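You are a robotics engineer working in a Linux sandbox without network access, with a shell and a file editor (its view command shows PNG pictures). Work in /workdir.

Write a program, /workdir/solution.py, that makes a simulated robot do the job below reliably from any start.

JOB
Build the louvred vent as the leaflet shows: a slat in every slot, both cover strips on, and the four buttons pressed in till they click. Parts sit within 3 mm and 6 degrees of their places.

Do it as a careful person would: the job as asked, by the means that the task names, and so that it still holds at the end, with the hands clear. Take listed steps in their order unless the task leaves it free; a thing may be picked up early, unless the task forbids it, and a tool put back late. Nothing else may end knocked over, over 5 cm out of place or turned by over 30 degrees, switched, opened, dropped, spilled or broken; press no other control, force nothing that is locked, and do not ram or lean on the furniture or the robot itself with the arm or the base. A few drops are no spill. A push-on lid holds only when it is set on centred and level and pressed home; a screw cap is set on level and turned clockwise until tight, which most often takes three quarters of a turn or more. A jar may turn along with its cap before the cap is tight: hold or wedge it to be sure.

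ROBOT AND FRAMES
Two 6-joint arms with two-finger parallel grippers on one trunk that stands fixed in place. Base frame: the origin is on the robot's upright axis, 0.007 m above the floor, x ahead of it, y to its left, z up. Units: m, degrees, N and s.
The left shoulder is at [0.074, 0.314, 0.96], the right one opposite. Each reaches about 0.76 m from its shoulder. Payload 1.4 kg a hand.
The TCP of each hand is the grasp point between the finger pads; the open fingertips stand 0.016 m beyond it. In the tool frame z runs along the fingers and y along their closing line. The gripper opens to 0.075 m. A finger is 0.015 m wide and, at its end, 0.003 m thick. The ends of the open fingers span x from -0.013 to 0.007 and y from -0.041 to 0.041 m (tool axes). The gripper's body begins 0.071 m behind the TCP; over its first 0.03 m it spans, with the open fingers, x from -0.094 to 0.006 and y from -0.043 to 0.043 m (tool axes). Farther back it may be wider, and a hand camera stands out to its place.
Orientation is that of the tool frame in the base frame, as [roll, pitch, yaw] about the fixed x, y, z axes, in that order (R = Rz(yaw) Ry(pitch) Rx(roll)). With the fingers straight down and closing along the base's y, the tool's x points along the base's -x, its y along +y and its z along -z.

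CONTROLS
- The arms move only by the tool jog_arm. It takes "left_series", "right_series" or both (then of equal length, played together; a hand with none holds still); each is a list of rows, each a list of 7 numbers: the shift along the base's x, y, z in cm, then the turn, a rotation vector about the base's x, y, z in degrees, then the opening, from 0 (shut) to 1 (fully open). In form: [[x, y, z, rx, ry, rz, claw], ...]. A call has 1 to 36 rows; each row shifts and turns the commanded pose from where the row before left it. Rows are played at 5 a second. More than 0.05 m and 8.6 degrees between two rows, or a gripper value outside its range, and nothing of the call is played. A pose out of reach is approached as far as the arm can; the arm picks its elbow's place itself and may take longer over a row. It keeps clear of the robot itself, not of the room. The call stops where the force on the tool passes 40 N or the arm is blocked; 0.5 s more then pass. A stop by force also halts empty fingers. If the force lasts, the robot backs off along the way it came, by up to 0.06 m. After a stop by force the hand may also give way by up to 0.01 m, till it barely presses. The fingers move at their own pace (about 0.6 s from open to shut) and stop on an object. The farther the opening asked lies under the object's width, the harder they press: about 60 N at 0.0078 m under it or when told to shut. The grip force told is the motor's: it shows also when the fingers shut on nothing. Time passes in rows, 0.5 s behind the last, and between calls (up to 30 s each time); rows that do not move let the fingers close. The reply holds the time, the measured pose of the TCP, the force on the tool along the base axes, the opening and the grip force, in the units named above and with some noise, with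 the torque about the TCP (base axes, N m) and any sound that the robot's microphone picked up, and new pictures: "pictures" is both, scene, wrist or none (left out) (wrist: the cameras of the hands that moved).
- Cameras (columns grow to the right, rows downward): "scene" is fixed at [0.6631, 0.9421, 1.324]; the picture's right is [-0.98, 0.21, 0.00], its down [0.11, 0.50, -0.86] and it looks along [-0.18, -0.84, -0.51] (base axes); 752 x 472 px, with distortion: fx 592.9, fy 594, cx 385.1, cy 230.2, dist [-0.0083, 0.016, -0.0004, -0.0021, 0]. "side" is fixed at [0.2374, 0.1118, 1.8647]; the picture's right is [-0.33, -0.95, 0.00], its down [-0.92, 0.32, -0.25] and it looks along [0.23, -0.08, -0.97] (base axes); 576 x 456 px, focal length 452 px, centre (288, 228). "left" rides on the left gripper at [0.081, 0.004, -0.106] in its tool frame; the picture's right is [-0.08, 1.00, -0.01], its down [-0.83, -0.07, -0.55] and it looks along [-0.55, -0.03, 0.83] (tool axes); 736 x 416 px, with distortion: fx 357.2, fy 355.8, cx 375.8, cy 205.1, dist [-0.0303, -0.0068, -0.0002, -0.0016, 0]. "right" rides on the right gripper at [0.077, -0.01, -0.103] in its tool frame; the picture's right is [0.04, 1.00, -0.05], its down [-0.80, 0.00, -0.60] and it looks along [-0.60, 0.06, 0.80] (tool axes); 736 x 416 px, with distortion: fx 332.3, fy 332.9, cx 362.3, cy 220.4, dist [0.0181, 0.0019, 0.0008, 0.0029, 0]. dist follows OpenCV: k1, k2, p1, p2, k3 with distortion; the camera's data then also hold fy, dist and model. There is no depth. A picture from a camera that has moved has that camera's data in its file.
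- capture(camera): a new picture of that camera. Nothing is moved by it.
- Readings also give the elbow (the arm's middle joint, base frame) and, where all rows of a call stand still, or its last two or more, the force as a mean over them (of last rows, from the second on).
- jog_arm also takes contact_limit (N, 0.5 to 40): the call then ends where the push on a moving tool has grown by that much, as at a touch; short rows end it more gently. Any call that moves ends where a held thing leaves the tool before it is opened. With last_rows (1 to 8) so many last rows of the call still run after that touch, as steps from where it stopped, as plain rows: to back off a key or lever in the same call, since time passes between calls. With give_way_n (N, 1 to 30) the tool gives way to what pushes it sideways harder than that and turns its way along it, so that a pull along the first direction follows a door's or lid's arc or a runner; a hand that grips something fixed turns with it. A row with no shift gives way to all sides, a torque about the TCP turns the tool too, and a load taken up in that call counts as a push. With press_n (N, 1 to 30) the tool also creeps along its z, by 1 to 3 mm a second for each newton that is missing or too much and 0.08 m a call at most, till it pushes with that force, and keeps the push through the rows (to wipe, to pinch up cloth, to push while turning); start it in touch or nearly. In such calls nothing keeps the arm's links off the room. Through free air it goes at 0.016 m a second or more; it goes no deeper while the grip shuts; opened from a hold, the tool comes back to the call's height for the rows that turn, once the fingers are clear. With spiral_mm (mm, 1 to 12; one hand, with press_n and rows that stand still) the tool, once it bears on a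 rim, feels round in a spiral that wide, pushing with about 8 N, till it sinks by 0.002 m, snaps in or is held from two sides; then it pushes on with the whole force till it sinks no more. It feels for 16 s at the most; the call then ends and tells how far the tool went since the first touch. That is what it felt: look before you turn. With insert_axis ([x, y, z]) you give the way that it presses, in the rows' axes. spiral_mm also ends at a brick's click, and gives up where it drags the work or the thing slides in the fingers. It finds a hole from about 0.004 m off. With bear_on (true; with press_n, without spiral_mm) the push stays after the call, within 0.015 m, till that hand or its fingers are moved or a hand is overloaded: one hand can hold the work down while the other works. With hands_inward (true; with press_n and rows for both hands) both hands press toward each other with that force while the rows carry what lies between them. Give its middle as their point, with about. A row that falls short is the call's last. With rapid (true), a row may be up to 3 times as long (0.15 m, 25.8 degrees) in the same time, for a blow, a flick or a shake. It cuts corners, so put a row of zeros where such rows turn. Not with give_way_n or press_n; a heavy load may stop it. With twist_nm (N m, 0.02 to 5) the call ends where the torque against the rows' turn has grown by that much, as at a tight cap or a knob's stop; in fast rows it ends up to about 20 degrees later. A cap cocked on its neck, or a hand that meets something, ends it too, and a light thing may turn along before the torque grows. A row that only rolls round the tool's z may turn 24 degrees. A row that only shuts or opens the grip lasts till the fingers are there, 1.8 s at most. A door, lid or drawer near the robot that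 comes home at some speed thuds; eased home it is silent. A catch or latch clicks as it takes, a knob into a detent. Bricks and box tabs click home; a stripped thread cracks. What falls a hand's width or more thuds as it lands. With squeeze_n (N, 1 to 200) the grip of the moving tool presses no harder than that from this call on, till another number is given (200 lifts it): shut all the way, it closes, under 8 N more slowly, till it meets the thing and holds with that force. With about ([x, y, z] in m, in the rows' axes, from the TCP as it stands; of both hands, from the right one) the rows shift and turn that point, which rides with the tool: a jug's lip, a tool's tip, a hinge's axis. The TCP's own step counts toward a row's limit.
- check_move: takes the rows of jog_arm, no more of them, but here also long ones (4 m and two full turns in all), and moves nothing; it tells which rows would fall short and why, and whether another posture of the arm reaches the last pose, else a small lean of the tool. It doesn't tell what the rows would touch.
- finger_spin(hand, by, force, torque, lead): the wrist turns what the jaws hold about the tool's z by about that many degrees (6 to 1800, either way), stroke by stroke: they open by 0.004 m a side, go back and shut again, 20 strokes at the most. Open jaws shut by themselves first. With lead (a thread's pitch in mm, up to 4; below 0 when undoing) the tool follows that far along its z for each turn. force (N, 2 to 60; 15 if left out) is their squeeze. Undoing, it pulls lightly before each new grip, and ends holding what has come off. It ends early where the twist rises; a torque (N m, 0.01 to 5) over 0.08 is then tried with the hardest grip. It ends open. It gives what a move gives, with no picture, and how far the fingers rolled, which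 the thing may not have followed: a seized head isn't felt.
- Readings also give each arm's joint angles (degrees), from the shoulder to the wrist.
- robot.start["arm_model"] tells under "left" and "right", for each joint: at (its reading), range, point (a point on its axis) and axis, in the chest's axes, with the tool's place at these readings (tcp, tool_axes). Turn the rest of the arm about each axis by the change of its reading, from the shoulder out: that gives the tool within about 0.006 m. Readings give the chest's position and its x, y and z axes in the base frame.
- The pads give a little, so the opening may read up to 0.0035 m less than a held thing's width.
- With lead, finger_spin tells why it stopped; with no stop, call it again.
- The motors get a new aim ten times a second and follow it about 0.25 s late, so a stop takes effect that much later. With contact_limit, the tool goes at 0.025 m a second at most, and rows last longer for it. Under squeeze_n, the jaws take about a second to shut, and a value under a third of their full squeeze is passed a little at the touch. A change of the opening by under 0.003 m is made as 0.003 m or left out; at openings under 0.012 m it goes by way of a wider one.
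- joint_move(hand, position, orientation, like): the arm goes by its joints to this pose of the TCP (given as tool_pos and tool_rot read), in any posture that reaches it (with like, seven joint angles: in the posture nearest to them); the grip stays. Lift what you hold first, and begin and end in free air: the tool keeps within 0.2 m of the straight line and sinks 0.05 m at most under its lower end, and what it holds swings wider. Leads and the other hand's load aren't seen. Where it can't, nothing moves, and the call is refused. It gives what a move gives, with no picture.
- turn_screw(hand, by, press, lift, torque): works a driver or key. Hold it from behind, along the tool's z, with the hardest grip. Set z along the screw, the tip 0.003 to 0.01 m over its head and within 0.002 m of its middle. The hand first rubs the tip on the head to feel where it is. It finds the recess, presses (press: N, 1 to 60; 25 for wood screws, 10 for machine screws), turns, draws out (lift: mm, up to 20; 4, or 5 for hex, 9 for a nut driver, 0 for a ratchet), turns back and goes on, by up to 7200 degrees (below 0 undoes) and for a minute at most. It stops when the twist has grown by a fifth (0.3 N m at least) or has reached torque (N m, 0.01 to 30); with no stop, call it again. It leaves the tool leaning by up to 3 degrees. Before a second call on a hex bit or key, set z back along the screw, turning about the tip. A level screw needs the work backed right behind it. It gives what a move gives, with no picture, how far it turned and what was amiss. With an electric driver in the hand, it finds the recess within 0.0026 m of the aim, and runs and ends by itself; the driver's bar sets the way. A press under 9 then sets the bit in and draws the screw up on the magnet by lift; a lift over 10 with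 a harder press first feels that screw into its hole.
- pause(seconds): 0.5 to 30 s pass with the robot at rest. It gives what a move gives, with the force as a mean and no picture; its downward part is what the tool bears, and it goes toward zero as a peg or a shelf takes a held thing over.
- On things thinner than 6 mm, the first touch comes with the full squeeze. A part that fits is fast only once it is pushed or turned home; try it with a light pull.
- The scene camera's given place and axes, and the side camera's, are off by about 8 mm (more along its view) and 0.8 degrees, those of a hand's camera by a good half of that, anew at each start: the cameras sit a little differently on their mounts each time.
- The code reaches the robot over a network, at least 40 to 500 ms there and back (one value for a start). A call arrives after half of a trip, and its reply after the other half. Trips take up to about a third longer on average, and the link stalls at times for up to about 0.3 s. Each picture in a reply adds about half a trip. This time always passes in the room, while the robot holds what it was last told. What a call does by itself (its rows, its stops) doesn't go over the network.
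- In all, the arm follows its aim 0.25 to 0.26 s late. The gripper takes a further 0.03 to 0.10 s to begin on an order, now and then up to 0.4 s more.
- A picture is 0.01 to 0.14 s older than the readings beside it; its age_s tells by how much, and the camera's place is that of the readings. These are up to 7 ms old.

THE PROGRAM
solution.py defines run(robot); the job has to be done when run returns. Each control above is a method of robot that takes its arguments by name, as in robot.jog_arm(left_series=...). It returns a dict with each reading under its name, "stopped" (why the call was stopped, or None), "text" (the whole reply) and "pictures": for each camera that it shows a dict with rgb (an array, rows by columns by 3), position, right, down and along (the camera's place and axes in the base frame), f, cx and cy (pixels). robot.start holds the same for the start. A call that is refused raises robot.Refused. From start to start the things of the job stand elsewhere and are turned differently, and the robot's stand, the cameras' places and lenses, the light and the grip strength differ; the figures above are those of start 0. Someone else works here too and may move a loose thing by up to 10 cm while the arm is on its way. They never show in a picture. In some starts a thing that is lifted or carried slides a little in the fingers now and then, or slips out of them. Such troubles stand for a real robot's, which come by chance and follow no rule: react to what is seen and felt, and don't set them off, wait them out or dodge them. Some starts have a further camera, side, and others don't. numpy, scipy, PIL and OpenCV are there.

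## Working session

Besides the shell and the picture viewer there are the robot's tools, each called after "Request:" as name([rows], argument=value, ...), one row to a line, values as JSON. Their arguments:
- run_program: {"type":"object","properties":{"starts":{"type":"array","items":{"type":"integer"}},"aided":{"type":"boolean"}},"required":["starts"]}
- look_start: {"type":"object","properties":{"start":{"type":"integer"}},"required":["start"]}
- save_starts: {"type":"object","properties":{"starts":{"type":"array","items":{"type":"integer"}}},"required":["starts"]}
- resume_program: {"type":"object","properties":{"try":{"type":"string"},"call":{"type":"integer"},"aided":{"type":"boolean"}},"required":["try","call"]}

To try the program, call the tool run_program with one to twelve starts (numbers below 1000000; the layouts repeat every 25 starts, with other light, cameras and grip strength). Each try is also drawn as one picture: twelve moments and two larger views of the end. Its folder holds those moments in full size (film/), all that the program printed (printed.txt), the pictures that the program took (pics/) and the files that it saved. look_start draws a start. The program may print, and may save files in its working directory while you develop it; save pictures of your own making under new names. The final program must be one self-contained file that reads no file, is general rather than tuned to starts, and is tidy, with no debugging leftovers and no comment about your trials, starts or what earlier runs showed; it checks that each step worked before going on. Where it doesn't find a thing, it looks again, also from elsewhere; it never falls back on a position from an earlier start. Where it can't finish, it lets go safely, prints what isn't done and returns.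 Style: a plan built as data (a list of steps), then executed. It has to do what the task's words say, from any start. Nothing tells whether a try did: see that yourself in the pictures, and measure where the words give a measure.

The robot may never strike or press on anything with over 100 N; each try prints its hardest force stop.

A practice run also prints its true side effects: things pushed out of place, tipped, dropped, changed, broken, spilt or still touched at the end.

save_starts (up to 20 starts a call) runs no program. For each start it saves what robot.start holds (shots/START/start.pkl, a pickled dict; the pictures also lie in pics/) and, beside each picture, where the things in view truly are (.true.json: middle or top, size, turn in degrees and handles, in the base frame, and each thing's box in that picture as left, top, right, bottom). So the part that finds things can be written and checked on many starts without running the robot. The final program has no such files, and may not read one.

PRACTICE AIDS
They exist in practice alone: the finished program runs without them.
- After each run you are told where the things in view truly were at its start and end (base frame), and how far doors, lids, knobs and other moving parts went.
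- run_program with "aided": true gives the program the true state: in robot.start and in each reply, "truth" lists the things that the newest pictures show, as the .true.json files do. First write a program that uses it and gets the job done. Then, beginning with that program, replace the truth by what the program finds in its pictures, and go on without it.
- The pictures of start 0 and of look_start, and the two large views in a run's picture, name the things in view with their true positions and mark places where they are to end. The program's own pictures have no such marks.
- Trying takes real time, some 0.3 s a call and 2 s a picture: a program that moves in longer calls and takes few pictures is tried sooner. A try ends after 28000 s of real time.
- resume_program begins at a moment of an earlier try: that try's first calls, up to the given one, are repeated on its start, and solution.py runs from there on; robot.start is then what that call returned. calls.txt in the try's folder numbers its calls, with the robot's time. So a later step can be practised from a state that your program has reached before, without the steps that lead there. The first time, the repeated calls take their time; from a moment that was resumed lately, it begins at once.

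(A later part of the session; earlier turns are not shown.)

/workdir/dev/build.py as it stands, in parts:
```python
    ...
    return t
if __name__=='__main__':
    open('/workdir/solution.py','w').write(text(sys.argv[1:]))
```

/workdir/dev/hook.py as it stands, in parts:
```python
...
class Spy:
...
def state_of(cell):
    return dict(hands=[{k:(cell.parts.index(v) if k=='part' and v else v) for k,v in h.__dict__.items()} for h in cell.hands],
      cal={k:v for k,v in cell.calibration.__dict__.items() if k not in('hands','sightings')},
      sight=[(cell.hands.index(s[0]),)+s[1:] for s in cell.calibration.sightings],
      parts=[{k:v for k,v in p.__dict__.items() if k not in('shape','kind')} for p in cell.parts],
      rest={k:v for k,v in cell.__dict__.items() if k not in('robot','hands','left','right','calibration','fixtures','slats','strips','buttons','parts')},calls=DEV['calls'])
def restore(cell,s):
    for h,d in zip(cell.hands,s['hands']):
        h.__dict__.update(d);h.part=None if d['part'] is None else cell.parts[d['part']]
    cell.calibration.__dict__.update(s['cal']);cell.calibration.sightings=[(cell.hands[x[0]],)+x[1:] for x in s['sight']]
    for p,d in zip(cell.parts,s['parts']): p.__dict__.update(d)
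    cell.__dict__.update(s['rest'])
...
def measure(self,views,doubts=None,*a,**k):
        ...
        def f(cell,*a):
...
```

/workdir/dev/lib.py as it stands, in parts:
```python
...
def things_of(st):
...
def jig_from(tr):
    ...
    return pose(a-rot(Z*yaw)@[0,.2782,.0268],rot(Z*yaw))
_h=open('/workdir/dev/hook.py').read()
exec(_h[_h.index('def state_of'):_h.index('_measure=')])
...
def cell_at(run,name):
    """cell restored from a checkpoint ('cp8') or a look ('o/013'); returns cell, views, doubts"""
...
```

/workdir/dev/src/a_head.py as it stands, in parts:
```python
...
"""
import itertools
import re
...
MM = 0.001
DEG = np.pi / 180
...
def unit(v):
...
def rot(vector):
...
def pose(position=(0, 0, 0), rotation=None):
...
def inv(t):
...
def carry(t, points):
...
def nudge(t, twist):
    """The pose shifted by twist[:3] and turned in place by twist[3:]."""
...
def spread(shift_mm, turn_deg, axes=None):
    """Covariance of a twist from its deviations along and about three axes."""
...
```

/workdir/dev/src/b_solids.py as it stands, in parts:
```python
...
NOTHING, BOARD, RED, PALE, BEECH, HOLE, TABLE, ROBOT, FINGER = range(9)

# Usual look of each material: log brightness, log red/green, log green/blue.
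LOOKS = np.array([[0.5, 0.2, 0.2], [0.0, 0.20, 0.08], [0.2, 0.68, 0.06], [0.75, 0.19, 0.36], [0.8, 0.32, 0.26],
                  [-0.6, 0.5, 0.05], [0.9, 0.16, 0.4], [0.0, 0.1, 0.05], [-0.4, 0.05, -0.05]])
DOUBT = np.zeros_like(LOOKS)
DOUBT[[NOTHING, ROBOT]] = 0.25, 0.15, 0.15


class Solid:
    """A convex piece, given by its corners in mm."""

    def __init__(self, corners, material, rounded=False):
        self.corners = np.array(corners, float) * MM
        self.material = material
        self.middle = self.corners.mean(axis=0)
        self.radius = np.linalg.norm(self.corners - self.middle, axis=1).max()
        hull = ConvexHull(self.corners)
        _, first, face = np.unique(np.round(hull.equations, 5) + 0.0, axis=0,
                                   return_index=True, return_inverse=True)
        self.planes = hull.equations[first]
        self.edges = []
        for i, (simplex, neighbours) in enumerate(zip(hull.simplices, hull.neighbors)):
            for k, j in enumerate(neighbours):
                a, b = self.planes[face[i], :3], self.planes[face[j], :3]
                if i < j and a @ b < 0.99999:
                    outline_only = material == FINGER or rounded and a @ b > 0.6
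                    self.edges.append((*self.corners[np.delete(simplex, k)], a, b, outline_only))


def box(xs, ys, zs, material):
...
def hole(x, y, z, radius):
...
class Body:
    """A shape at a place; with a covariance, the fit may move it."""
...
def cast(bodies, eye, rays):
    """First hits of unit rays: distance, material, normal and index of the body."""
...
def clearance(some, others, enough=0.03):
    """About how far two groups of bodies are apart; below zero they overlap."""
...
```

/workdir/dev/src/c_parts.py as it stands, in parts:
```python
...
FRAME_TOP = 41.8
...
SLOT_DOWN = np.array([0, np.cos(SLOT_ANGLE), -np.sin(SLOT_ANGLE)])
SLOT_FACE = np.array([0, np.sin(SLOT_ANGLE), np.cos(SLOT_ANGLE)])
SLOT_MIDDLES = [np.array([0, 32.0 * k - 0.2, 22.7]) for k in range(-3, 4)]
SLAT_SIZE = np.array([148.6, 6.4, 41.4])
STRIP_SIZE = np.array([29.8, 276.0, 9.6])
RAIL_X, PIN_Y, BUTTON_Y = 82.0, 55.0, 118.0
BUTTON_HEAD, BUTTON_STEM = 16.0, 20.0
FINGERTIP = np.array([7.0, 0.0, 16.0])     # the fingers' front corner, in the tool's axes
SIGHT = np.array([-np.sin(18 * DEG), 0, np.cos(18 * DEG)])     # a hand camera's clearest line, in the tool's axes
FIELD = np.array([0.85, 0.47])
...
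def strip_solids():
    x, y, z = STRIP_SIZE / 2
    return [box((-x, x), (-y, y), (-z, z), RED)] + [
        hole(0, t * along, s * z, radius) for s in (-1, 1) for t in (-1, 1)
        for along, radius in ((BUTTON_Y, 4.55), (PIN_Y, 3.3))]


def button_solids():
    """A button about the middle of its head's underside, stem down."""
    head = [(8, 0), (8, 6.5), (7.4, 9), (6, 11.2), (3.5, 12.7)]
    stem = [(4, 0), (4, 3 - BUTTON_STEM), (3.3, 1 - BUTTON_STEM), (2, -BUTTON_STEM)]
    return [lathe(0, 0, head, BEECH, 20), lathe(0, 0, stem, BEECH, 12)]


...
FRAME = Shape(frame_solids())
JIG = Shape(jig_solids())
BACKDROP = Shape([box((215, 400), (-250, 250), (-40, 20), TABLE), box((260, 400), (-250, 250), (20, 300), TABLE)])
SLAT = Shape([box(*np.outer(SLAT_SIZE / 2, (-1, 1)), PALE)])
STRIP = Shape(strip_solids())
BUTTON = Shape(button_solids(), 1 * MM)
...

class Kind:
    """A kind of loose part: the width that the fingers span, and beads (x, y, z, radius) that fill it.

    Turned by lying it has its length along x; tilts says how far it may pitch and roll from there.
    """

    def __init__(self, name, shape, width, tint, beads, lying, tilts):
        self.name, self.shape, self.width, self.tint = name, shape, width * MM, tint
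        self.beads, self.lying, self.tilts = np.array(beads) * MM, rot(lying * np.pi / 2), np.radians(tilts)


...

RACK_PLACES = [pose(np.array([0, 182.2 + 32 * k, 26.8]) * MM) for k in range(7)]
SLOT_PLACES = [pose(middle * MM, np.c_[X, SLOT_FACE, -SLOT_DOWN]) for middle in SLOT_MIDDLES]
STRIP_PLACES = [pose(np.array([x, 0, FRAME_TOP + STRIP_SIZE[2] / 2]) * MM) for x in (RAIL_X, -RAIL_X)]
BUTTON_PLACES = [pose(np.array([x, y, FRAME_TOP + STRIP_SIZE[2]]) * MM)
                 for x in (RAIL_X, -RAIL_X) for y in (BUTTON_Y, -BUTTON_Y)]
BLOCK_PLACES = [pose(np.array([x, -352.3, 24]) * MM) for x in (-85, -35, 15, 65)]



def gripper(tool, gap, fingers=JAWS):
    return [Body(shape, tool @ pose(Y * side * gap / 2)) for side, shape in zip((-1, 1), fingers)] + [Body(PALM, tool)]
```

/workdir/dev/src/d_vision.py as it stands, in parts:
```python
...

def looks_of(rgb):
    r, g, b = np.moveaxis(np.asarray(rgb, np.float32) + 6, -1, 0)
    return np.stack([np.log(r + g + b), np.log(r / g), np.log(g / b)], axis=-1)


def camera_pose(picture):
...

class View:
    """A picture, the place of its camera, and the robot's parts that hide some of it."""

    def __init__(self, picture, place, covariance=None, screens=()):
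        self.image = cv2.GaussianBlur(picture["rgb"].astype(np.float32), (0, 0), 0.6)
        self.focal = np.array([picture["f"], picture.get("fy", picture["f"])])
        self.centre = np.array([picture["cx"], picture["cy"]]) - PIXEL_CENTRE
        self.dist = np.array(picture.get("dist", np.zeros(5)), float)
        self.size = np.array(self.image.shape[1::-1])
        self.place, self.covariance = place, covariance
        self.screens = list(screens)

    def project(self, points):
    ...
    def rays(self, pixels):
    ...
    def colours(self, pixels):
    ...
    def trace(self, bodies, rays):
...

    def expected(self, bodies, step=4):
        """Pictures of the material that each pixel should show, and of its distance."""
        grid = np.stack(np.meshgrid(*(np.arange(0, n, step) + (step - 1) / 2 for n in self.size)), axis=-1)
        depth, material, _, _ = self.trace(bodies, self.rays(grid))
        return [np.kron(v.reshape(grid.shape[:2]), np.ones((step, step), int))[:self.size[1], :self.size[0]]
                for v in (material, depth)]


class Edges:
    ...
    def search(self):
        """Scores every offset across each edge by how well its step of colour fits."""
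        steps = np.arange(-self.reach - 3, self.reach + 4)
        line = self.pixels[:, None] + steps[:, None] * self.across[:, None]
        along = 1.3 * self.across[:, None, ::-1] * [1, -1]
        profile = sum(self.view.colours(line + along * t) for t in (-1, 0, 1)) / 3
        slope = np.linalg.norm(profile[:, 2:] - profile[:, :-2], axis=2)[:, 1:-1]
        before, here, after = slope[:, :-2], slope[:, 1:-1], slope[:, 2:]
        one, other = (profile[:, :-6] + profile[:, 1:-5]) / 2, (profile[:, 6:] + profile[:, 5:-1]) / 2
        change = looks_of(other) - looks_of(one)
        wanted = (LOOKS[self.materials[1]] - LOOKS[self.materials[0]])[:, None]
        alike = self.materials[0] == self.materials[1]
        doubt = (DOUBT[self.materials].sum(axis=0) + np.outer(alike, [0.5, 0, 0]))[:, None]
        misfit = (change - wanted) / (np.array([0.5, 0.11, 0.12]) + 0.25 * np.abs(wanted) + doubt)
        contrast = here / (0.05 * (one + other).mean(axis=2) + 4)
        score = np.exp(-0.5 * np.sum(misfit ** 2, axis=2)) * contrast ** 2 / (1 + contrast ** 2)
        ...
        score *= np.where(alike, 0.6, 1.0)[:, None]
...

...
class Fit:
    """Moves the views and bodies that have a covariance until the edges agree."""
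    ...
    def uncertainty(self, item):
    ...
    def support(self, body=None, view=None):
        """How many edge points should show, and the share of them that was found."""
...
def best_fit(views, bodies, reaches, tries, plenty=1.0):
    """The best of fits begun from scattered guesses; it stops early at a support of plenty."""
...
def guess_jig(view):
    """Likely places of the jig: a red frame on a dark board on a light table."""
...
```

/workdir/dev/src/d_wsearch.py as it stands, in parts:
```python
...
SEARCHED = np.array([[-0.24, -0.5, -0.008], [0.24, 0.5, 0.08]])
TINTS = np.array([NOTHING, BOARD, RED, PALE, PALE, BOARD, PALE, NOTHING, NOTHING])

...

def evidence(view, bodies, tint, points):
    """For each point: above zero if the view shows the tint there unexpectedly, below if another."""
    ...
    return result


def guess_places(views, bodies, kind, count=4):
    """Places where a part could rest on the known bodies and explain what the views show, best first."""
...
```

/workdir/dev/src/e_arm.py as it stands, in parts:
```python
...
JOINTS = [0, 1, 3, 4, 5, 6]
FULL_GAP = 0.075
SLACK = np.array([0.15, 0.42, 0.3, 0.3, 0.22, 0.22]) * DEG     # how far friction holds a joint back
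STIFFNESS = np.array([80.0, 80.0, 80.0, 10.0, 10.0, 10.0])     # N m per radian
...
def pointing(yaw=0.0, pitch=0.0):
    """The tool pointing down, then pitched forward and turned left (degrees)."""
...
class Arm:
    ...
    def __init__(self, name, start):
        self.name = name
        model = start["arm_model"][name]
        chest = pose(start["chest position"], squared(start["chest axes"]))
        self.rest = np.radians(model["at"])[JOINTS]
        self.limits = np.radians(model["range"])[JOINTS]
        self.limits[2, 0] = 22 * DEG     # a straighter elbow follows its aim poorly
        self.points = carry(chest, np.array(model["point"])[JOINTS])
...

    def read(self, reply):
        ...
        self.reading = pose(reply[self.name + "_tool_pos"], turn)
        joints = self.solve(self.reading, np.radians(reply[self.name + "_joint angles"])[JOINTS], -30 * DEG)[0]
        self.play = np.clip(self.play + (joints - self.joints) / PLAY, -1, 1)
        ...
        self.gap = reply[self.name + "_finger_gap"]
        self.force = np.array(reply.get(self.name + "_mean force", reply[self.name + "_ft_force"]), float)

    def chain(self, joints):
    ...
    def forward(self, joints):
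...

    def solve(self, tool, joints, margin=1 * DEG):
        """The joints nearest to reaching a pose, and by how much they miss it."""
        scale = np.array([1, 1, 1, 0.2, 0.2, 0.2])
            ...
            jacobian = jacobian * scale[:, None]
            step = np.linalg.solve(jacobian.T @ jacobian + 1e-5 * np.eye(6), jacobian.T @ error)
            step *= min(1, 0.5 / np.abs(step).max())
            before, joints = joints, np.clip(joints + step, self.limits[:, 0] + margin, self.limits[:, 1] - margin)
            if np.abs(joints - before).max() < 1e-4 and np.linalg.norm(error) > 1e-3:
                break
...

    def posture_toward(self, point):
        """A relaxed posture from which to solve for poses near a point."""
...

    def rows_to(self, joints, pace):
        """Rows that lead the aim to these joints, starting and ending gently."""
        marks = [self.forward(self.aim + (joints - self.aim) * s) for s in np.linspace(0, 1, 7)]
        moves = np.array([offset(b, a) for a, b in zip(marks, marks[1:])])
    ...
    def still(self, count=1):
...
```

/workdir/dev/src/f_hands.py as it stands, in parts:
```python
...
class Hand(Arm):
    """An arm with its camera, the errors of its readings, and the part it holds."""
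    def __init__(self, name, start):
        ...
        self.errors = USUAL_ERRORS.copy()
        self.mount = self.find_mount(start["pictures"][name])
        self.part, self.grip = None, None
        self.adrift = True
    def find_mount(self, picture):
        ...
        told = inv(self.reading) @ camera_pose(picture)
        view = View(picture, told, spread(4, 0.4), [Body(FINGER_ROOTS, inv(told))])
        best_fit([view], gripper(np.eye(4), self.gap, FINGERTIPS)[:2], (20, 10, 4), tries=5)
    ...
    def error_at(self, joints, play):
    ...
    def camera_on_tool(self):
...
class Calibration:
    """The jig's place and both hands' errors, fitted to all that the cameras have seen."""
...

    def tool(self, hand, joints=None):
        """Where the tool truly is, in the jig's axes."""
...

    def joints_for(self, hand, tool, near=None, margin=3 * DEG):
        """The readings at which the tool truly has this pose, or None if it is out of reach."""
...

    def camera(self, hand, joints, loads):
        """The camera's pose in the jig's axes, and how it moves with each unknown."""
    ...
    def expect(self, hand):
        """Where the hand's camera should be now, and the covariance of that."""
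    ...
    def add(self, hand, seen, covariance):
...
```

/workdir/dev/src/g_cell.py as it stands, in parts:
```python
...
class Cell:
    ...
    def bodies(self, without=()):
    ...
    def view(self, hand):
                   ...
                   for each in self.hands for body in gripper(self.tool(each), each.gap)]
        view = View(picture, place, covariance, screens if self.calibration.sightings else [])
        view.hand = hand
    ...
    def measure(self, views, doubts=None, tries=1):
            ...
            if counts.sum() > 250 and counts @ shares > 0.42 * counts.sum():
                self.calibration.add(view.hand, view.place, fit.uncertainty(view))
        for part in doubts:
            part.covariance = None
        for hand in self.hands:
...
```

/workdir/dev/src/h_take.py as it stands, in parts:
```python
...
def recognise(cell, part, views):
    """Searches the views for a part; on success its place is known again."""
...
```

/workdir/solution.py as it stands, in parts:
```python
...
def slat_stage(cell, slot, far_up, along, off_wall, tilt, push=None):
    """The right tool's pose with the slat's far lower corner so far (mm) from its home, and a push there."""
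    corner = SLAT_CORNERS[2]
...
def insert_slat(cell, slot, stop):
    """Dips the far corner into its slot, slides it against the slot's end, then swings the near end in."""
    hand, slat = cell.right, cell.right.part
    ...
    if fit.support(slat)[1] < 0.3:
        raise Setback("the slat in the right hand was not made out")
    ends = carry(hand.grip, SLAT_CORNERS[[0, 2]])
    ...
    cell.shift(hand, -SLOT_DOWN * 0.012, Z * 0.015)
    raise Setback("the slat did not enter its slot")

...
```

```bash
cd /workdir && python3 - <<'E'
p='/workdir/dev/src/b_solids.py';s=open(p).read()
a=s.index('NOTHING, BOARD');b=s.index('class Solid')
s=s[:a]+'''NOTHING, BOARD, RED, COVER, PALE, BEECH, TABLE, HOLE, ROBOT, FINGER = range(10)


'''+s[b:]
open(p,'w').write(s)
p='/workdir/dev/src/c_parts.py';s=open(p).read()
s=s.replace("return [box((-x, x), (-y, y), (-z, z), RED)] + [","return [box((-x, x), (-y, y), (-z, z), COVER)] + [")
open(p,'w').write(s)
p='/workdir/dev/src/d_vision.py';s=open(p).read()
s=s.replace('''def looks_of(rgb):
''','''# Usual look of each material: log brightness, log red/green, log green/blue.
LOOKS = np.array([[0.5, 0.2, 0.2], [0.0, 0.2, 0.08], [0.25, 0.62, 0.08], [0.25, 0.6, 0.1], [0.75, 0.19, 0.32],
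                  [0.8, 0.32, 0.28], [0.9, 0.2, 0.36], [-0.6, 0.5, 0.05], [0.0, 0.1, 0.05], [-0.4, 0.05, -0.05]])
SCATTER = np.array([0.5, 0.11, 0.12])


def looks_of(rgb):
''')
s=s.replace('''class View:
    """A picture, the place of its camera, and the robot's parts that hide some of it."""

    def __init__(self, picture, place, covariance=None, screens=()):
''','''class Palette:
    """How the materials look to one camera; it learns that from the views that were fitted."""

    def __init__(self):
        self.looks, self.doubt = LOOKS.copy(), np.zeros_like(LOOKS)
        self.doubt[[NOTHING, ROBOT]] = 0.25, 0.15, 0.15
        self.doubt[[RED, COVER, BEECH, TABLE]] = 0.0, 0.03, 0.1
        self.samples = {material: [] for material in (RED, COVER, PALE, BEECH, TABLE)}

    def learn(self, view, bodies):
        pixels = view.grid(5).reshape(-1, 2)
        _, material, normal, _ = view.trace(bodies, view.rays(pixels))
        looks, material = looks_of(view.colours(pixels)), material * (normal[:, 2] > 0.5)
        if np.sum(material == BOARD) < 200:
            return
        board = np.median(looks[material == BOARD], axis=0)
        for each, samples in self.samples.items():
            if np.sum(material == each) > 20:
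                samples.append(np.median(looks[material == each], axis=0) - board)
                self.looks[each], self.doubt[each] = LOOKS[BOARD] + np.median(samples, axis=0), 0.0


class View:
    """A picture, the place of its camera, and the robot's parts that hide some of it."""

    def __init__(self, picture, palette, place, covariance=None, screens=()):
        self.palette = palette
''')
s=s.replace('''    def expected(self, bodies, step=4):
        """Pictures of the material that each pixel should show, and of its distance."""
        grid = np.stack(np.meshgrid(*(np.arange(0, n, step) + (step - 1) / 2 for n in self.size)), axis=-1)
''','''    def grid(self, step):
        return np.stack(np.meshgrid(*(np.arange(0, n, step) + (step - 1) / 2 for n in self.size)), axis=-1)

    def expected(self, bodies, step=4):
        """Pictures of the material that each pixel should show, and of its distance."""
        grid = self.grid(step)
''')
s=s.replace("""        wanted = (LOOKS[self.materials[1]] - LOOKS[self.materials[0]])[:, None]
        alike = self.materials[0] == self.materials[1]
        doubt = (DOUBT[self.materials].sum(axis=0) + np.outer(alike, [0.5, 0, 0]))[:, None]
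        misfit = (change - wanted) / (np.array([0.5, 0.11, 0.12]) + 0.25 * np.abs(wanted) + doubt)
""","""        palette, alike = self.view.palette, self.materials[0] == self.materials[1]
        wanted = np.diff(palette.looks[self.materials], axis=0)[0][:, None]
        doubt = (palette.doubt[self.materials].sum(axis=0) + np.outer(alike, [0.5, 0, 0]))[:, None]
        misfit = (change - wanted) / (SCATTER + 0.25 * np.abs(wanted) + doubt)
""")
open(p,'w').write(s)
p='/workdir/dev/src/d_wsearch.py';s=open(p).read()
a=s.index('TINTS =');b=s.index('def evidence')
s=s[:a]+'''TINTS = np.array([NOTHING, BOARD, RED, RED, PALE, PALE, PALE, BOARD, NOTHING, NOTHING])


def tints_seen(view, expected):
    """Each pixel's tint: dark board, red wood or light wood."""
    looks, palette = looks_of(cv2.GaussianBlur(view.image, (0, 0), 1.0)), view.palette
    board = expected == BOARD
    if board.any():
        looks = looks - np.median(looks[board], axis=0) + LOOKS[BOARD]
    materials = [BOARD, RED, COVER, PALE, BEECH, TABLE]
    misfits = [np.sum(((looks - palette.looks[m]) / (SCATTER * (0.7, 1, 1) + palette.doubt[m])) ** 2, axis=-1)
               for m in materials]
    return TINTS[materials][np.argmin(misfits, axis=0)]


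'''+s[b:]
open(p,'w').write(s)
p='/workdir/dev/src/f_hands.py';s=open(p).read()
s=s.replace("        self.mount = self.find_mount","        self.palette = Palette()\n        self.mount = self.find_mount").replace("View(picture, told,","View(picture, self.palette, told,")
open(p,'w').write(s)
p='/workdir/dev/src/g_cell.py';s=open(p).read()
s=s.replace("View(picture, place, covariance,","View(picture, hand.palette, place, covariance,")
s=s.replace("""                self.calibration.add(view.hand, view.place, fit.uncertainty(view))
""","""                self.calibration.add(view.hand, view.place, fit.uncertainty(view))
                view.palette.learn(view, [body for body in self.bodies() if fit.support(body, view)[1] > 0.2])
""")
open(p,'w').write(s)
p='/workdir/dev/hook.py';s=open(p).read()
s=s.replace("(cell.parts.index(v) if k=='part' and v else v)","(cell.parts.index(v) if k=='part' and v else v.__dict__ if k=='palette' else v)")
s=s.replace("h.__dict__.update(d);","pal=d.get('palette');h.__dict__.update({k:v for k,v in d.items() if k!='palette'});h.palette.__dict__.update(pal or {});")
open(p,'w').write(s)
E
cat > /tmp/t1.py <<'E'
exec(open('/workdir/dev/lib.py').read())
ims=[]
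for run,st,ns in (('014_start7',7,(39,40,41)),('014_start2',2,(39,40,41)),('014_start10',10,(39,40,41))):
    for n in range(1,11): cell,v,_=cell_at(run,'o/%03d'%n);f=cell.measure(v);print(round(f.support()[1],2),end=' ')
    print(cell.right.palette.looks[1:7].round(2).tolist())
    vs=[]
    for n in ns:
        cell,v,_=cell_at(run,'o/%03d'%n);cell.measure(v);vs+=v
    J=jig_from(things_of(st))
    print([((carry(inv(J),t['centre'])*1000).round().tolist(),t['yaw']) for t in things_of(st) if 'strip' in t['name']])
    for v in vs: v.covariance=spread(.5,.1)
    pal=np.zeros((9,3),'u1');pal[RED]=(200,0,0);pal[PALE]=(250,240,180);pal[BOARD]=(60,60,60)
    ims.append(cv2.resize(pal[tints_seen(vs[0],vs[0].expected(cell.bodies())[0])],(440,250)))
    for s in cell.strips:
        t0=time.time();ok=recognise(cell,s,vs);p=s.place;f=Fit(vs,cell.bodies()+([] if ok else [s]),(3,));print('  ',ok,f.support(s),p[:3,3]*1000,np.degrees(np.arctan2(p[1,1],p[0,1])),p[2,:3],time.time()-t0)
Image.fromarray(np.hstack(ims)).save('/tmp/m.png')
E
python3 /tmp/t1.py
```

```text
0.72 0.72 0.64 0.7 0.67 0.65 0.69 0.66 0.71 0.66 [[0.0, 0.2, 0.08], [0.22, 0.45, 0.09], [0.25, 0.6, 0.1], [0.8, 0.15, 0.15], [0.98, 0.24, 0.17], [0.78, 0.15, 0.51]]
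[([3.0, -202.0, 13.0], -168.0), ([-6.0, -287.0, 13.0], -171.0)]
   True (769, np.float64(0.6514074934365839)) [   3.89 -201.95   13.01] 8.647429379230587 [0. 0. 1.] 1.2376420497894287
   True (702, np.float64(0.684338557969161)) [  -5.43 -286.84   13.  ] -174.70491219886296 [ 0.01 -0.    1.  ] 1.212033748626709
0.7 0.71 0.67 0.68 0.65 0.66 0.66 0.34 0.69 0.63 [[0.0, 0.2, 0.08], [0.32, 0.52, 0.12], [0.25, 0.6, 0.1], [0.69, 0.17, 0.13], [0.9, 0.25, 0.34], [0.76, 0.23, 0.14]]
[([-27.0, -199.0, 13.0], 173.0), ([-35.0, -273.0, 13.0], -177.0)]
   True (574, np.float64(0.749714616898694)) [ -35.5  -273.83   13.05] -178.929110610526 [-0.01 -0.    1.  ] 1.1848008632659912
   True (547, np.float64(0.7122258229553032)) [ -27.16 -200.05   13.01] 170.52103586570095 [ 0.01 -0.    1.  ] 1.2270421981811523
0.66 0.69 0.63 0.66 0.64 0.66 0.66 0.62 0.68 0.63 [[0.0, 0.2, 0.08], [0.4, 0.52, 0.07], [0.25, 0.6, 0.1], [0.77, 0.13, 0.13], [0.91, 0.19, 0.16], [0.95, 0.13, 0.07]]
[([-7.0, -194.0, 13.0], 170.0), ([4.0, -270.0, 13.0], 175.0)]
   True (766, np.float64(0.6880922928696032)) [   3.39 -269.94   12.91] 176.65414080286803 [-0. -0.  1.] 1.2016448974609375
   True (661, np.float64(0.7130217291912425)) [  -7.28 -194.84   13.19] -8.18529191951848 [-0.  0.  1.] 1.1838898658752441
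```

View /tmp/m.png

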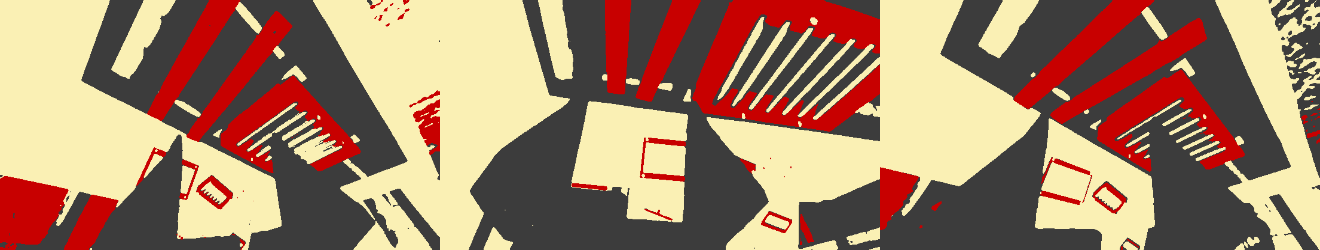

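```bash
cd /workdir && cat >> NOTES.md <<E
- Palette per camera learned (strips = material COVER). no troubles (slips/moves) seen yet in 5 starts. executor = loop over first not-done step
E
python3 - <<'E'
p='/workdir/dev/src/d_vision.py';s=open(p).read()
a=s.index('LOOKS = np.array');b=s.index('SCATTER =')
s=s[:a]+'''LOOKS = np.array([[0.5, 0.2, 0.2], [0.0, 0.2, 0.08], [0.28, 0.55, 0.08], [0.28, 0.52, 0.1], [0.77, 0.16, 0.2],
                  [0.85, 0.26, 0.24], [0.85, 0.19, 0.28], [-0.6, 0.4, 0.08], [0.0, 0.1, 0.05], [-0.4, 0.05, -0.05]])
'''+s[b:]
s=s.replace("self.doubt[[RED, COVER, BEECH, TABLE]] = 0.0, 0.03, 0.1","self.doubt[[RED, COVER, BEECH, TABLE, HOLE]] = 0.0, 0.03, 0.1")
open(p,'w').write(s)

p='/workdir/dev/src/c_parts.py';s=open(p).read()
a=s.index('\n\nclass Kind');b=s.index('def gripper')
s=s[:a]+'''
RACK_PLACES = [pose(np.array([0, 182.2 + 32 * k, 26.8]) * MM) for k in range(7)]
BLOCK_PLACES = [pose(np.array([x, -352.3, 24]) * MM) for x in (-85, -35, 15, 65)]
SLOT_PLACES = [pose(middle * MM, np.c_[X, SLOT_FACE, -SLOT_DOWN]) for middle in SLOT_MIDDLES]
STRIP_PLACES = [pose(np.array([x, 0, FRAME_TOP + STRIP_SIZE[2] / 2]) * MM) for x in (RAIL_X, -RAIL_X)]
BUTTON_PLACES = [pose(np.array([x, y, FRAME_TOP + STRIP_SIZE[2]]) * MM)
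                 for x in (RAIL_X, -RAIL_X) for y in (BUTTON_Y, -BUTTON_Y)]
HALF_TURNS = [np.eye(4)] + [pose(rotation=rot(axis * np.pi)) for axis in (X, Y, Z)]


class Kind:
    """A kind of loose part and its seats in the vent, with beads (x, y, z, radius) that fill it.

    Turned by lying it has its length along x; tilts says how far it may pitch and roll from there.
    """

    def __init__(self, name, shape, size, seats, tint, beads, lying, tilts):
        self.name, self.shape, self.size, self.seats, self.tint = name, shape, np.array(size) * MM, seats, tint
        self.beads, self.lying, self.tilts = np.array(beads) * MM, rot(lying * np.pi / 2), np.radians(tilts)

    def apart(self, one, other):
        """How far the part's points move from one place to another; a turn that changes nothing doesn't count."""
        if self.shape is BUTTON:
            return np.linalg.norm(carry(one, self.beads[-4:, :3]) - carry(other, self.beads[-4:, :3]), axis=1).max()
        corners = self.shape.solids[0].corners
        return min(np.linalg.norm(carry(one @ turn, corners) - carry(other, corners), axis=1).max()
                   for turn in HALF_TURNS)


def beads_in(size):
    radius = size.min() / 2
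    return [(*middle, radius) for middle in itertools.product(
        *(np.linspace(radius - side / 2, side / 2 - radius, int(np.ceil(side / 10))) for side in size))]


BUTTON_BEADS = [(x, y, 4, 4) for x in (-3, 3) for y in (-3, 3)] + [(0, 0, z, 4) for z in (9, -4, -10, -16)]
SLATS = Kind("slat", SLAT, SLAT_SIZE, SLOT_PLACES, PALE, beads_in(SLAT_SIZE), X, (15, 50))
STRIPS = Kind("strip", STRIP, STRIP_SIZE, STRIP_PLACES, RED, beads_in(STRIP_SIZE), Z, (8, 20))
BUTTONS = Kind("button", BUTTON, [BUTTON_HEAD] * 3, BUTTON_PLACES, PALE, BUTTON_BEADS, Y, (60, 1))


'''+s[b:]
s=s.replace("BUTTON_HEAD, BUTTON_STEM = 16.0, 20.0","BUTTON_HEAD, BUTTON_STEM, BUTTON_TOP = 16.0, 20.0, 12.7").replace("(3.5, 12.7)]","(3.5, BUTTON_TOP)]")
open(p,'w').write(s)

p='/workdir/dev/src/e_arm.py';s=open(p).read()
s=s.replace('''        joints = self.solve(self.reading, np.radians(reply[self.name + "_joint angles"])[JOINTS], -30 * DEG)[0]''','''        joints = self.solve(self.reading, np.radians(reply[self.name + "_joint angles"])[JOINTS], (-9, 9))[0]''')
s=s.replace('''    def solve(self, tool, joints, margin=1 * DEG):
        """The joints nearest to reaching a pose, and by how much they miss it."""''','''    def solve(self, tool, joints, limits):
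        """The joints within the limits that come nearest to a pose, and by how much they miss it."""''')
s=s.replace('''            step = np.linalg.solve(jacobian.T @ jacobian + 1e-5 * np.eye(6), jacobian.T @ error)
            step *= min(1, 0.5 / np.abs(step).max())
            before, joints = joints, np.clip(joints + step, self.limits[:, 0] + margin, self.limits[:, 1] - margin)
''','''            for _ in range(2):
                step = np.linalg.solve(jacobian.T @ jacobian + 1e-5 * np.eye(6), jacobian.T @ error)
                jacobian = jacobian * np.where(step < 0, joints > limits[0], joints < limits[1])
            before, joints = joints, np.clip(joints + step * min(1, 0.5 / (np.abs(step).max() + 1e-12)), *limits)
''')
s=s.replace("self.limits = np.radians(model[\"range\"])[JOINTS]\n        self.limits[2, 0] = 22 * DEG ","self.limits = np.radians(model[\"range\"])[JOINTS].T\n        self.limits[0, 2] = 20 * DEG ")
s=s.replace('''        self.force = np.array(reply.get(self.name + "_mean force", reply[self.name + "_ft_force"]), float)
''','')
open(p,'w').write(s)

p='/workdir/dev/src/f_hands.py';s=open(p).read()
a=s.index('    def joints_for');b=s.index('    def camera(self')
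s=s[:a]+'''    def joints_for(self, hand, tool, margin, near=None):
        """The readings, a margin inside their limits, that bring the tool nearest to a pose; and its miss."""
        goal = self.jig @ tool
        joints = hand.posture_toward(goal[:3, 3]) if near is None else near
        for _ in range(2):
            error = hand.error_at(joints, hand.play)
            limits = hand.limits + [np.maximum(error + margin, 0), np.minimum(error - margin, 0)]
            true, miss = hand.solve(goal, joints + error, limits)
            joints = true - error
            if miss > 0.01:
                break
        return joints, miss

'''+s[b:]
s=s.replace("self.part, self.grip = None, None","self.part, self.grip, self.width = None, None, 0.0")
open(p,'w').write(s)
E
cat > dev/src/g_cell.py <<'E'


# ---------------------------------------------------------------- the work cell

class Setback(Exception):
    """A step did not work out; it may be tried again."""


class Part(Body):
    """A loose part. Its place may be unknown; its seat is where it was seen fitted."""

    def __init__(self, kind, place, known=True):
        super().__init__(kind.shape, place)
        self.kind, self.known, self.seat = kind, known, None


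def between_pads(grip):
    """A held part's pose on the tool once the pads have centred and squared it."""
    normal = grip[:3, np.abs(grip[1, :3]).argmax()]
    normal = normal * np.sign(normal[1])
    touch = FINGERTIP * MM
    touch = touch - normal * ((touch - grip[:3, 3]) @ normal)
    return pose(touch * [1, 0, 1]) @ pose(rotation=rot(np.cross(normal, Y))) @ pose(-touch) @ grip


class Cell:
    """The robot, the jig and the parts. All poses are true ones, in the jig's axes."""

    def __init__(self, robot):
        self.robot = robot
        self.hands = self.left, self.right = [Hand(name, robot.start) for name in ("left", "right")]
        self.calibration = Calibration(self.hands)
        self.fixtures = [Body(FRAME), Body(JIG)]
        self.parts = ([Part(SLATS, place) for place in RACK_PLACES]
                      + [Part(STRIPS, pose(STRIP_STORE), known=False) for _ in STRIP_PLACES]
                      + [Part(BUTTONS, place) for place in BLOCK_PLACES])
        self.clicks = 0

    def other(self, hand):
        return self.right if hand is self.left else self.left

    def tool(self, hand):
        return self.calibration.tool(hand)

    def shoulder(self, hand):
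        return carry(inv(self.calibration.jig), hand.points[0])

    def joints_for(self, hand, tool, near=None):
        """The joints that come nearest to a pose."""
        joints, miss = self.calibration.joints_for(hand, tool, 0.5 * DEG, near)
        if miss > 0.025:
            raise Setback(f"a pose is out of the {hand.name} hand's reach")
        return joints

    def reaches(self, hand, *tools, margin=4 * DEG):
        return all(self.calibration.joints_for(hand, tool, margin)[1] < 1e-4 for tool in tools)

    def filled(self, seat):
        return any(part.seat is seat for part in self.parts)

    def bodies(self, without=()):
        return self.fixtures + [part for part in self.parts if part.known and part not in without]

    def obstacles(self, hand, without=()):
        other = self.other(hand)
        return self.bodies((hand.part, *without)) + gripper(self.tool(other), other.gap) + [Body(BACKDROP)]

    def moving(self, hand, tool, gap=None):
        load = [Body(hand.part.shape, tool @ hand.grip)] if hand.part else []
        return gripper(tool, hand.gap if gap is None else gap) + load

    def has_room(self, tool, gap, part):
        """Whether the fingers fit there, with the part between them, and the palm keeps clear of everything."""
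        *fingers, palm = gripper(tool, gap)
        return clearance(fingers, self.bodies([part])) > -0.002 and clearance([palm], self.bodies()) > 0.004

    # ------------------------------------------------------------ moving

    def take_in(self, reply):
        for hand in self.hands:
            hand.read(reply)
            if hand.part:
                hand.part.place = self.tool(hand) @ hand.grip
        self.clicks += len(re.findall("heard:.*(snap|click)", reply["text"]))
        return reply

    def send(self, hand, rows):
        """Plays rows; raises if they were cut short or a held part has gone."""
        for first in range(0, len(rows), 36):
            series = {hand.name + "_series": rows[first:first + 36]}
            reply = self.take_in(self.robot.jog_arm(pictures="none", **series))
            if reply["stopped"] or "out of reach" in reply["text"]:
                hand.aim, hand.adrift = hand.joints, True
                self.take_in(self.robot.pause(seconds=0.5))
                self.check_grips()
                raise Setback(f"the {hand.name} hand was stopped: {reply['stopped']}")
            self.check_grips()

    def check_grips(self):
        for hand in self.hands:
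            if hand.part and hand.gap < 0.3 * hand.width:
                part, hand.part, hand.aim = hand.part, None, hand.joints
                part.known, hand.adrift = self.other(hand).part is part, True
                raise Setback(f"a {part.kind.name} slipped out of the {hand.name} hand")

    def anchor(self, hand):
        """Gives the arm an absolute command, so that its aim is known exactly."""
        aim, tool = hand.joints, hand.forward(hand.joints)
        self.take_in(self.robot.joint_move(
            hand=hand.name, position=tool[:3, 3].tolist(), like=np.degrees(np.insert(aim, 2, 0)).tolist(),
            orientation=Rotation.from_matrix(tool[:3, :3]).as_euler("xyz", degrees=True).tolist()))
        hand.aim, hand.adrift = aim, False

    def push_offset(self, hand, joints, force, point):
        """How far past its place each joint must be aimed for a point of the tool to push with this force."""
        tool, jacobian = hand.jacobian(joints)
        force = self.calibration.jig[:3, :3] @ force
        return jacobian.T @ np.r_[force, np.cross(tool[:3, :3] @ point, force)] / STIFFNESS

    def lead(self, hand, *stages, pace=0.15, rest=1):
        """Leads the tool through stages: a pose, or a pose, a force to push with and where on the tool."""
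        aims, joints = [], hand.joints
        for stage in stages:
            tool, *push = stage if isinstance(stage, tuple) else (stage,)
            before, joints = joints, self.joints_for(hand, tool, joints)
            aims.append(hand.aim_for(joints, before) + (self.push_offset(hand, joints, *push) if push else 0))
        self.send(hand, [row for aim in aims for row in hand.rows_to(aim, pace)] + hand.still(rest))

    def miss(self, hand, tool, points, scale):
        """The worst distance of these points of the tool from where they should be."""
        return np.linalg.norm((carry(self.tool(hand), points) - carry(tool, points)) * scale, axis=1).max()

    def settle(self, hand, tool, tolerance, points=((0, 0, 0),), scale=(1, 1, 1), tries=7):
        """Corrects the pose until the joints' friction leaves it close enough."""
        for attempt in range(tries):
            if self.miss(hand, tool, points, scale) < tolerance * (1 + 0.6 * attempt / tries):
                return
            short = self.joints_for(hand, tool, hand.joints) - hand.joints
            hand.trim = np.clip(hand.trim + 0.35 * short, -0.5 * DEG, 0.5 * DEG)
            self.lead(hand, tool)

    def relax(self, hand):
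        """Takes all push off the tool."""
        self.send(hand, hand.rows_to(hand.joints, 0.5) + hand.still())

    def room_along(self, hand, route):
        """The least clearance on the way through these postures, less what is wanted away from its two ends."""
        obstacles, worst = self.obstacles(hand), 1.0
        ends = [self.calibration.tool(hand, route[i]) for i in (0, -1)]
        rooms = [min(clearance(self.moving(hand, end), obstacles), 0.005) - 0.003 for end in ends]
        for a, b in zip(route, route[1:]):
            for share in np.linspace(0, 1, 3 + int(np.abs(b - a).max() / (3 * DEG)))[1:]:
                tool = self.calibration.tool(hand, a + (b - a) * share)
                wanted = min(room + 0.25 * np.linalg.norm((tool - end)[:3, 3]) for room, end in zip(rooms, ends))
                worst = min(worst, clearance(self.moving(hand, tool), obstacles) - min(wanted, 0.02))
        return worst

    def travel(self, hand, tool, gap=None):
        """Goes to a pose through free air, rising and drawing back on the way if need be."""
        goal, here = self.joints_for(hand, tool), self.tool(hand)
        routes = []
        for steps in ((0, 0), (0, 1), (1, 0), (1, 1), (0, 2), (2, 0), (2, 2), (1, 3), (3, 1), (3, 3), (4, 4)):
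            route = [hand.joints, goal]
            for n, end in zip(steps, (here, tool)):
                back = unit((self.shoulder(hand) - end[:3, 3]) * [1, 1, 0])
                via = pose(Z * 0.04 * min(n, 3) + back * 0.012 * n * (n - 1)) @ end
                route[-1:-1] = [self.calibration.joints_for(hand, via, 2 * DEG)[0]] if n else []
            routes.append((self.room_along(hand, route), route))
            if routes[-1][0] > 0:
                break
        room, route = max(routes, key=lambda entry: entry[0])
        if room < -0.015:
            raise Setback(f"the {hand.name} hand has no free way")
        if gap is not None:
            hand.claw = gap / FULL_GAP
        hand.trim = hand.trim / 2
        route[-1] = hand.aim_for(goal, route[-2])
        self.send(hand, [row for joints in route[1:] for row in hand.rows_to(joints, 0.8)] + hand.still())
        if hand.adrift and clearance(self.moving(hand, self.tool(hand)), self.obstacles(hand)) > 0.02:
            self.anchor(hand)

    def shift(self, hand, *vectors, pace=0.3):
        """Moves the tool along straight legs, as far as the arm reaches."""
        here, joints, rows = self.tool(hand), hand.joints, []
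        for total in np.cumsum(vectors, axis=0):
            before, joints = joints, self.calibration.joints_for(hand, pose(total) @ here, 0.5 * DEG, joints)[0]
            rows += hand.rows_to(hand.aim_for(joints, before), pace)
        self.send(hand, rows)

    def set_gap(self, hand, gap):
        hand.claw = min(1.0, gap / FULL_GAP)
        self.send(hand, hand.still(2))

    def grip(self, hand, part):
        """Shuts the fingers on a part and checks that it is between them."""
        grip, opened = inv(self.tool(hand)) @ part.place, hand.gap
        width = part.kind.size[np.abs(grip[1, :3]).argmax()]
        self.set_gap(hand, 0.0)
        if not width - 0.0045 < hand.gap < width + 0.002:
            self.set_gap(hand, opened)
            return False
        hand.part, hand.width, hand.grip = part, width, between_pads(inv(self.tool(hand)) @ part.place)
        return True

    def release(self, hand, spare):
        hand.part = None
        self.set_gap(hand, hand.width + spare)

    # ------------------------------------------------------------ seeing

    def view(self, hand):
        picture = self.robot.capture(camera=hand.name)["pictures"][hand.name]
        place, covariance = self.calibration.expect(hand)
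        screens = [Body(body.shape, inv(place) @ body.place)
                   for each in self.hands for body in gripper(self.tool(each), each.gap)]
        view = View(picture, hand.palette, place, covariance, screens)
        view.hand = hand
        return view

    def measure(self, views, part=None, doubt=None, tries=1):
        """Fits fresh views, and a part within its doubt; gives the share of the part's edges that was found."""
        if part:
            part.covariance = doubt
        unsure = max(np.trace(view.covariance[:3, :3]) for view in views) > (3 * MM) ** 2
        reaches = (28, 10, 6, 3) if unsure else (20, 10, 5, 3) if tries > 5 else (12, 6, 3)
        fit = best_fit(views, self.bodies(), reaches, 6 if unsure else tries, plenty=0.6)
        for view in views:
            counts, shares = np.array([fit.support(body, view) for body in self.fixtures]).T
            if counts.sum() > 250 and counts @ shares > 0.45 * counts.sum():
                self.calibration.add(view.hand, view.place, fit.uncertainty(view))
                view.palette.learn(view, [body for body in self.bodies() if fit.support(body, view)[1] > 0.2])
        if part:
            part.covariance = None
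            for hand in self.hands:
                if hand.part is part:
                    hand.grip = inv(self.tool(hand)) @ part.place
            count, share = fit.support(part)
            return share * min(1.0, count / 12)

    def look(self, hand):
        view = self.view(hand)
        self.measure([view])
        return view

    def sight(self, hands, part, doubt):
        """Looks for a part near where it should be, more widely if need be; tells whether it is there."""
        expected, best = part.place, (0.0, part.place)
        for scale, tries in ((1, 4), (3, 16)):
            part.place = expected
            share = self.measure([self.view(hand) for hand in hands], part, doubt * scale ** 2, tries)
            best = max(best, (share - 0.03 * (scale - 1), part.place), key=lambda entry: entry[0])
            if share > 0.45:
                break
        part.place = best[1] if best[0] > 0.3 else expected
        for hand in self.hands:
            if hand.part is part:
                hand.grip = inv(self.tool(hand)) @ part.place
        return best[0] > 0.3

    def vantage(self, hand, points, yaw, pitch, distance):
        """A free pose, near the wished one, from which the hand's camera sees these points."""
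        middle, camera = np.mean(points, axis=0), hand.camera_on_tool()
        obstacles, best = self.obstacles(hand), (-1e9, None)
        changes = itertools.product((0, -20, 20, -40, 40, -65, 65), (0, -12, 12, -24, 24), (0, 0.04, 0.09, 0.15))
        for cost, change in sorted((np.linalg.norm(np.divide(c, (50, 30, 0.08))), c) for c in changes):
            if -cost < best[0]:
                break
            turn = pointing(yaw + change[0], pitch + change[1])
            tool = pose(middle - turn @ (camera[:3, 3] + SIGHT * (distance + change[2])), turn)
            if not self.reaches(hand, tool) or clearance(self.moving(hand, tool, FULL_GAP), obstacles) < 0.025:
                continue
            eye = tool @ camera
            rays = np.asarray(points) - eye[:3, 3]
            local = rays @ eye[:3, :3]
            depth = cast(obstacles + gripper(tool, FULL_GAP), eye[:3, 3], unit(rays))[0]
            framed = np.all(np.abs(local[:, :2]) < local[:, 2:] * FIELD, axis=1)
            seen = framed & (depth > np.linalg.norm(rays, axis=1) - 4 * MM)
            best = max(best, (-cost - 6 * np.mean(~seen), tool), key=lambda entry: entry[0])
        if best[1] is None:
            raise Setback(f"the {hand.name} hand has no place to look from")
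        return best[1]

    def watch(self, hand, points, yaw, pitch, distance):
        """Brings a free hand's camera to bear on some points; its yaw counts toward the other arm."""
        self.travel(hand, self.vantage(hand, points, -yaw * hand.side, pitch, distance), gap=FULL_GAP)
E
python3 - <<'E'
p='/workdir/dev/src/e_arm.py';s=open(p).read()
s=s.replace('''        self.name = name
''','''        self.name, self.side = name, 1 if name == "left" else -1
''')
s=s.replace('''    def rows_to(self, joints, pace):
        """Rows that lead the aim to these joints, starting and ending gently."""
''','''    def aim_for(self, joints, before):
        """Where to aim, coming from before, for friction to leave the arm at these joints."""
        return joints + self.trim + SLACK * np.tanh((joints - before) / (0.12 * DEG))

    def rows_to(self, joints, pace):
        """Rows that lead the aim to these joints, starting and ending gently."""
        joints = np.clip(joints, self.limits[0] - [0, 0, 5 * DEG, 0, 0, 0], self.limits[1])
''')
open(p,'w').write(s)
p='/workdir/dev/src/c_parts.py';s=open(p).read()
s=s.replace("SLOT_PLACES =","STRIP_STORE = np.array([0, -240, 13]) * MM\nSLOT_PLACES =")
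open(p,'w').write(s)
E
cat > dev/src/h_survey.py <<'E'


# ---------------------------------------------------------------- finding the jig

def go_by_readings(cell, hand, tool):
    joints, _ = hand.solve(tool, hand.posture_toward(tool[:3, 3]), hand.limits + [[3 * DEG], [-3 * DEG]])
    hand.claw = 0.0 if hand.part else 1.0
    cell.send(hand, hand.rows_to(joints, 0.8) + hand.still())
    if hand.adrift:
        cell.anchor(hand)


def park(cell, hand):
    """Draws a hand back, high and to its own side."""
    tool = pose((0.3, 0.4 * hand.side, 0.98), pointing(0, 8))
    if not cell.calibration.knows(hand):
        go_by_readings(cell, hand, tool)
    elif np.linalg.norm(hand.reading[:3, 3] - tool[:3, 3]) > 0.06:
        cell.travel(hand, inv(cell.calibration.jig) @ tool)


def sight_jig(cell, hand):
    """Finds the jig in an overview, knowing nothing of its place."""
    for x, y, yaw in ((0.37, 0.17, -10), (0.36, 0.08, 0), (0.35, 0.24, -25), (0.4, 0.0, -15)):
        go_by_readings(cell, hand, pose((x, y * hand.side, 0.97), pointing(yaw * hand.side, 5)))
        view = cell.view(hand)
        view.screens = gripper(inv(hand.camera_on_tool()), hand.gap)
        view.place = told = cell.calibration.jig @ view.place
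        view.covariance, found = spread(15, 3), []
        for guess in guess_jig(view):
            view.place = inv(guess) @ told
            fit = best_fit([view], cell.bodies(), (32, 24, 8, 4), 2)
            count, share = fit.support()
            found.append((share * min(1, count / 600), view.place, fit.uncertainty(view)))
        support, view.place, covariance = max(found, key=lambda entry: entry[0])
        if support > 0.5:
            cell.calibration.add(hand, view.place, covariance)
            hand.palette.learn(view, cell.bodies())
            return
    raise Setback(f"the {hand.name} camera doesn't show the jig")


def survey(cell):
    """Finds the jig with each hand, then looks at it from several sides to learn the arms' errors."""
    for hand in (cell.left, cell.right):
        park(cell, cell.other(hand))
        if not cell.calibration.knows(hand):
            sight_jig(cell, hand)
        for y, yaw, pitch, distance in ((0.12, 15, 10, 0.3), (0.03, 60, 20, 0.27), (0.02, 90, 30, 0.22),
                                        (0.24, -15, 15, 0.24), (0.15, 0, 30, 0.22)):
            cell.watch(hand, [(0, y * hand.side, 0.05)], yaw, pitch, distance)
            cell.look(hand)
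E
python3 - <<'E'
p='/workdir/dev/src/f_hands.py';s=open(p).read()
s=s.replace('''    def tool(self, hand, joints=None):''','''    def knows(self, hand):
        return any(sighting[0] is hand for sighting in self.sightings)

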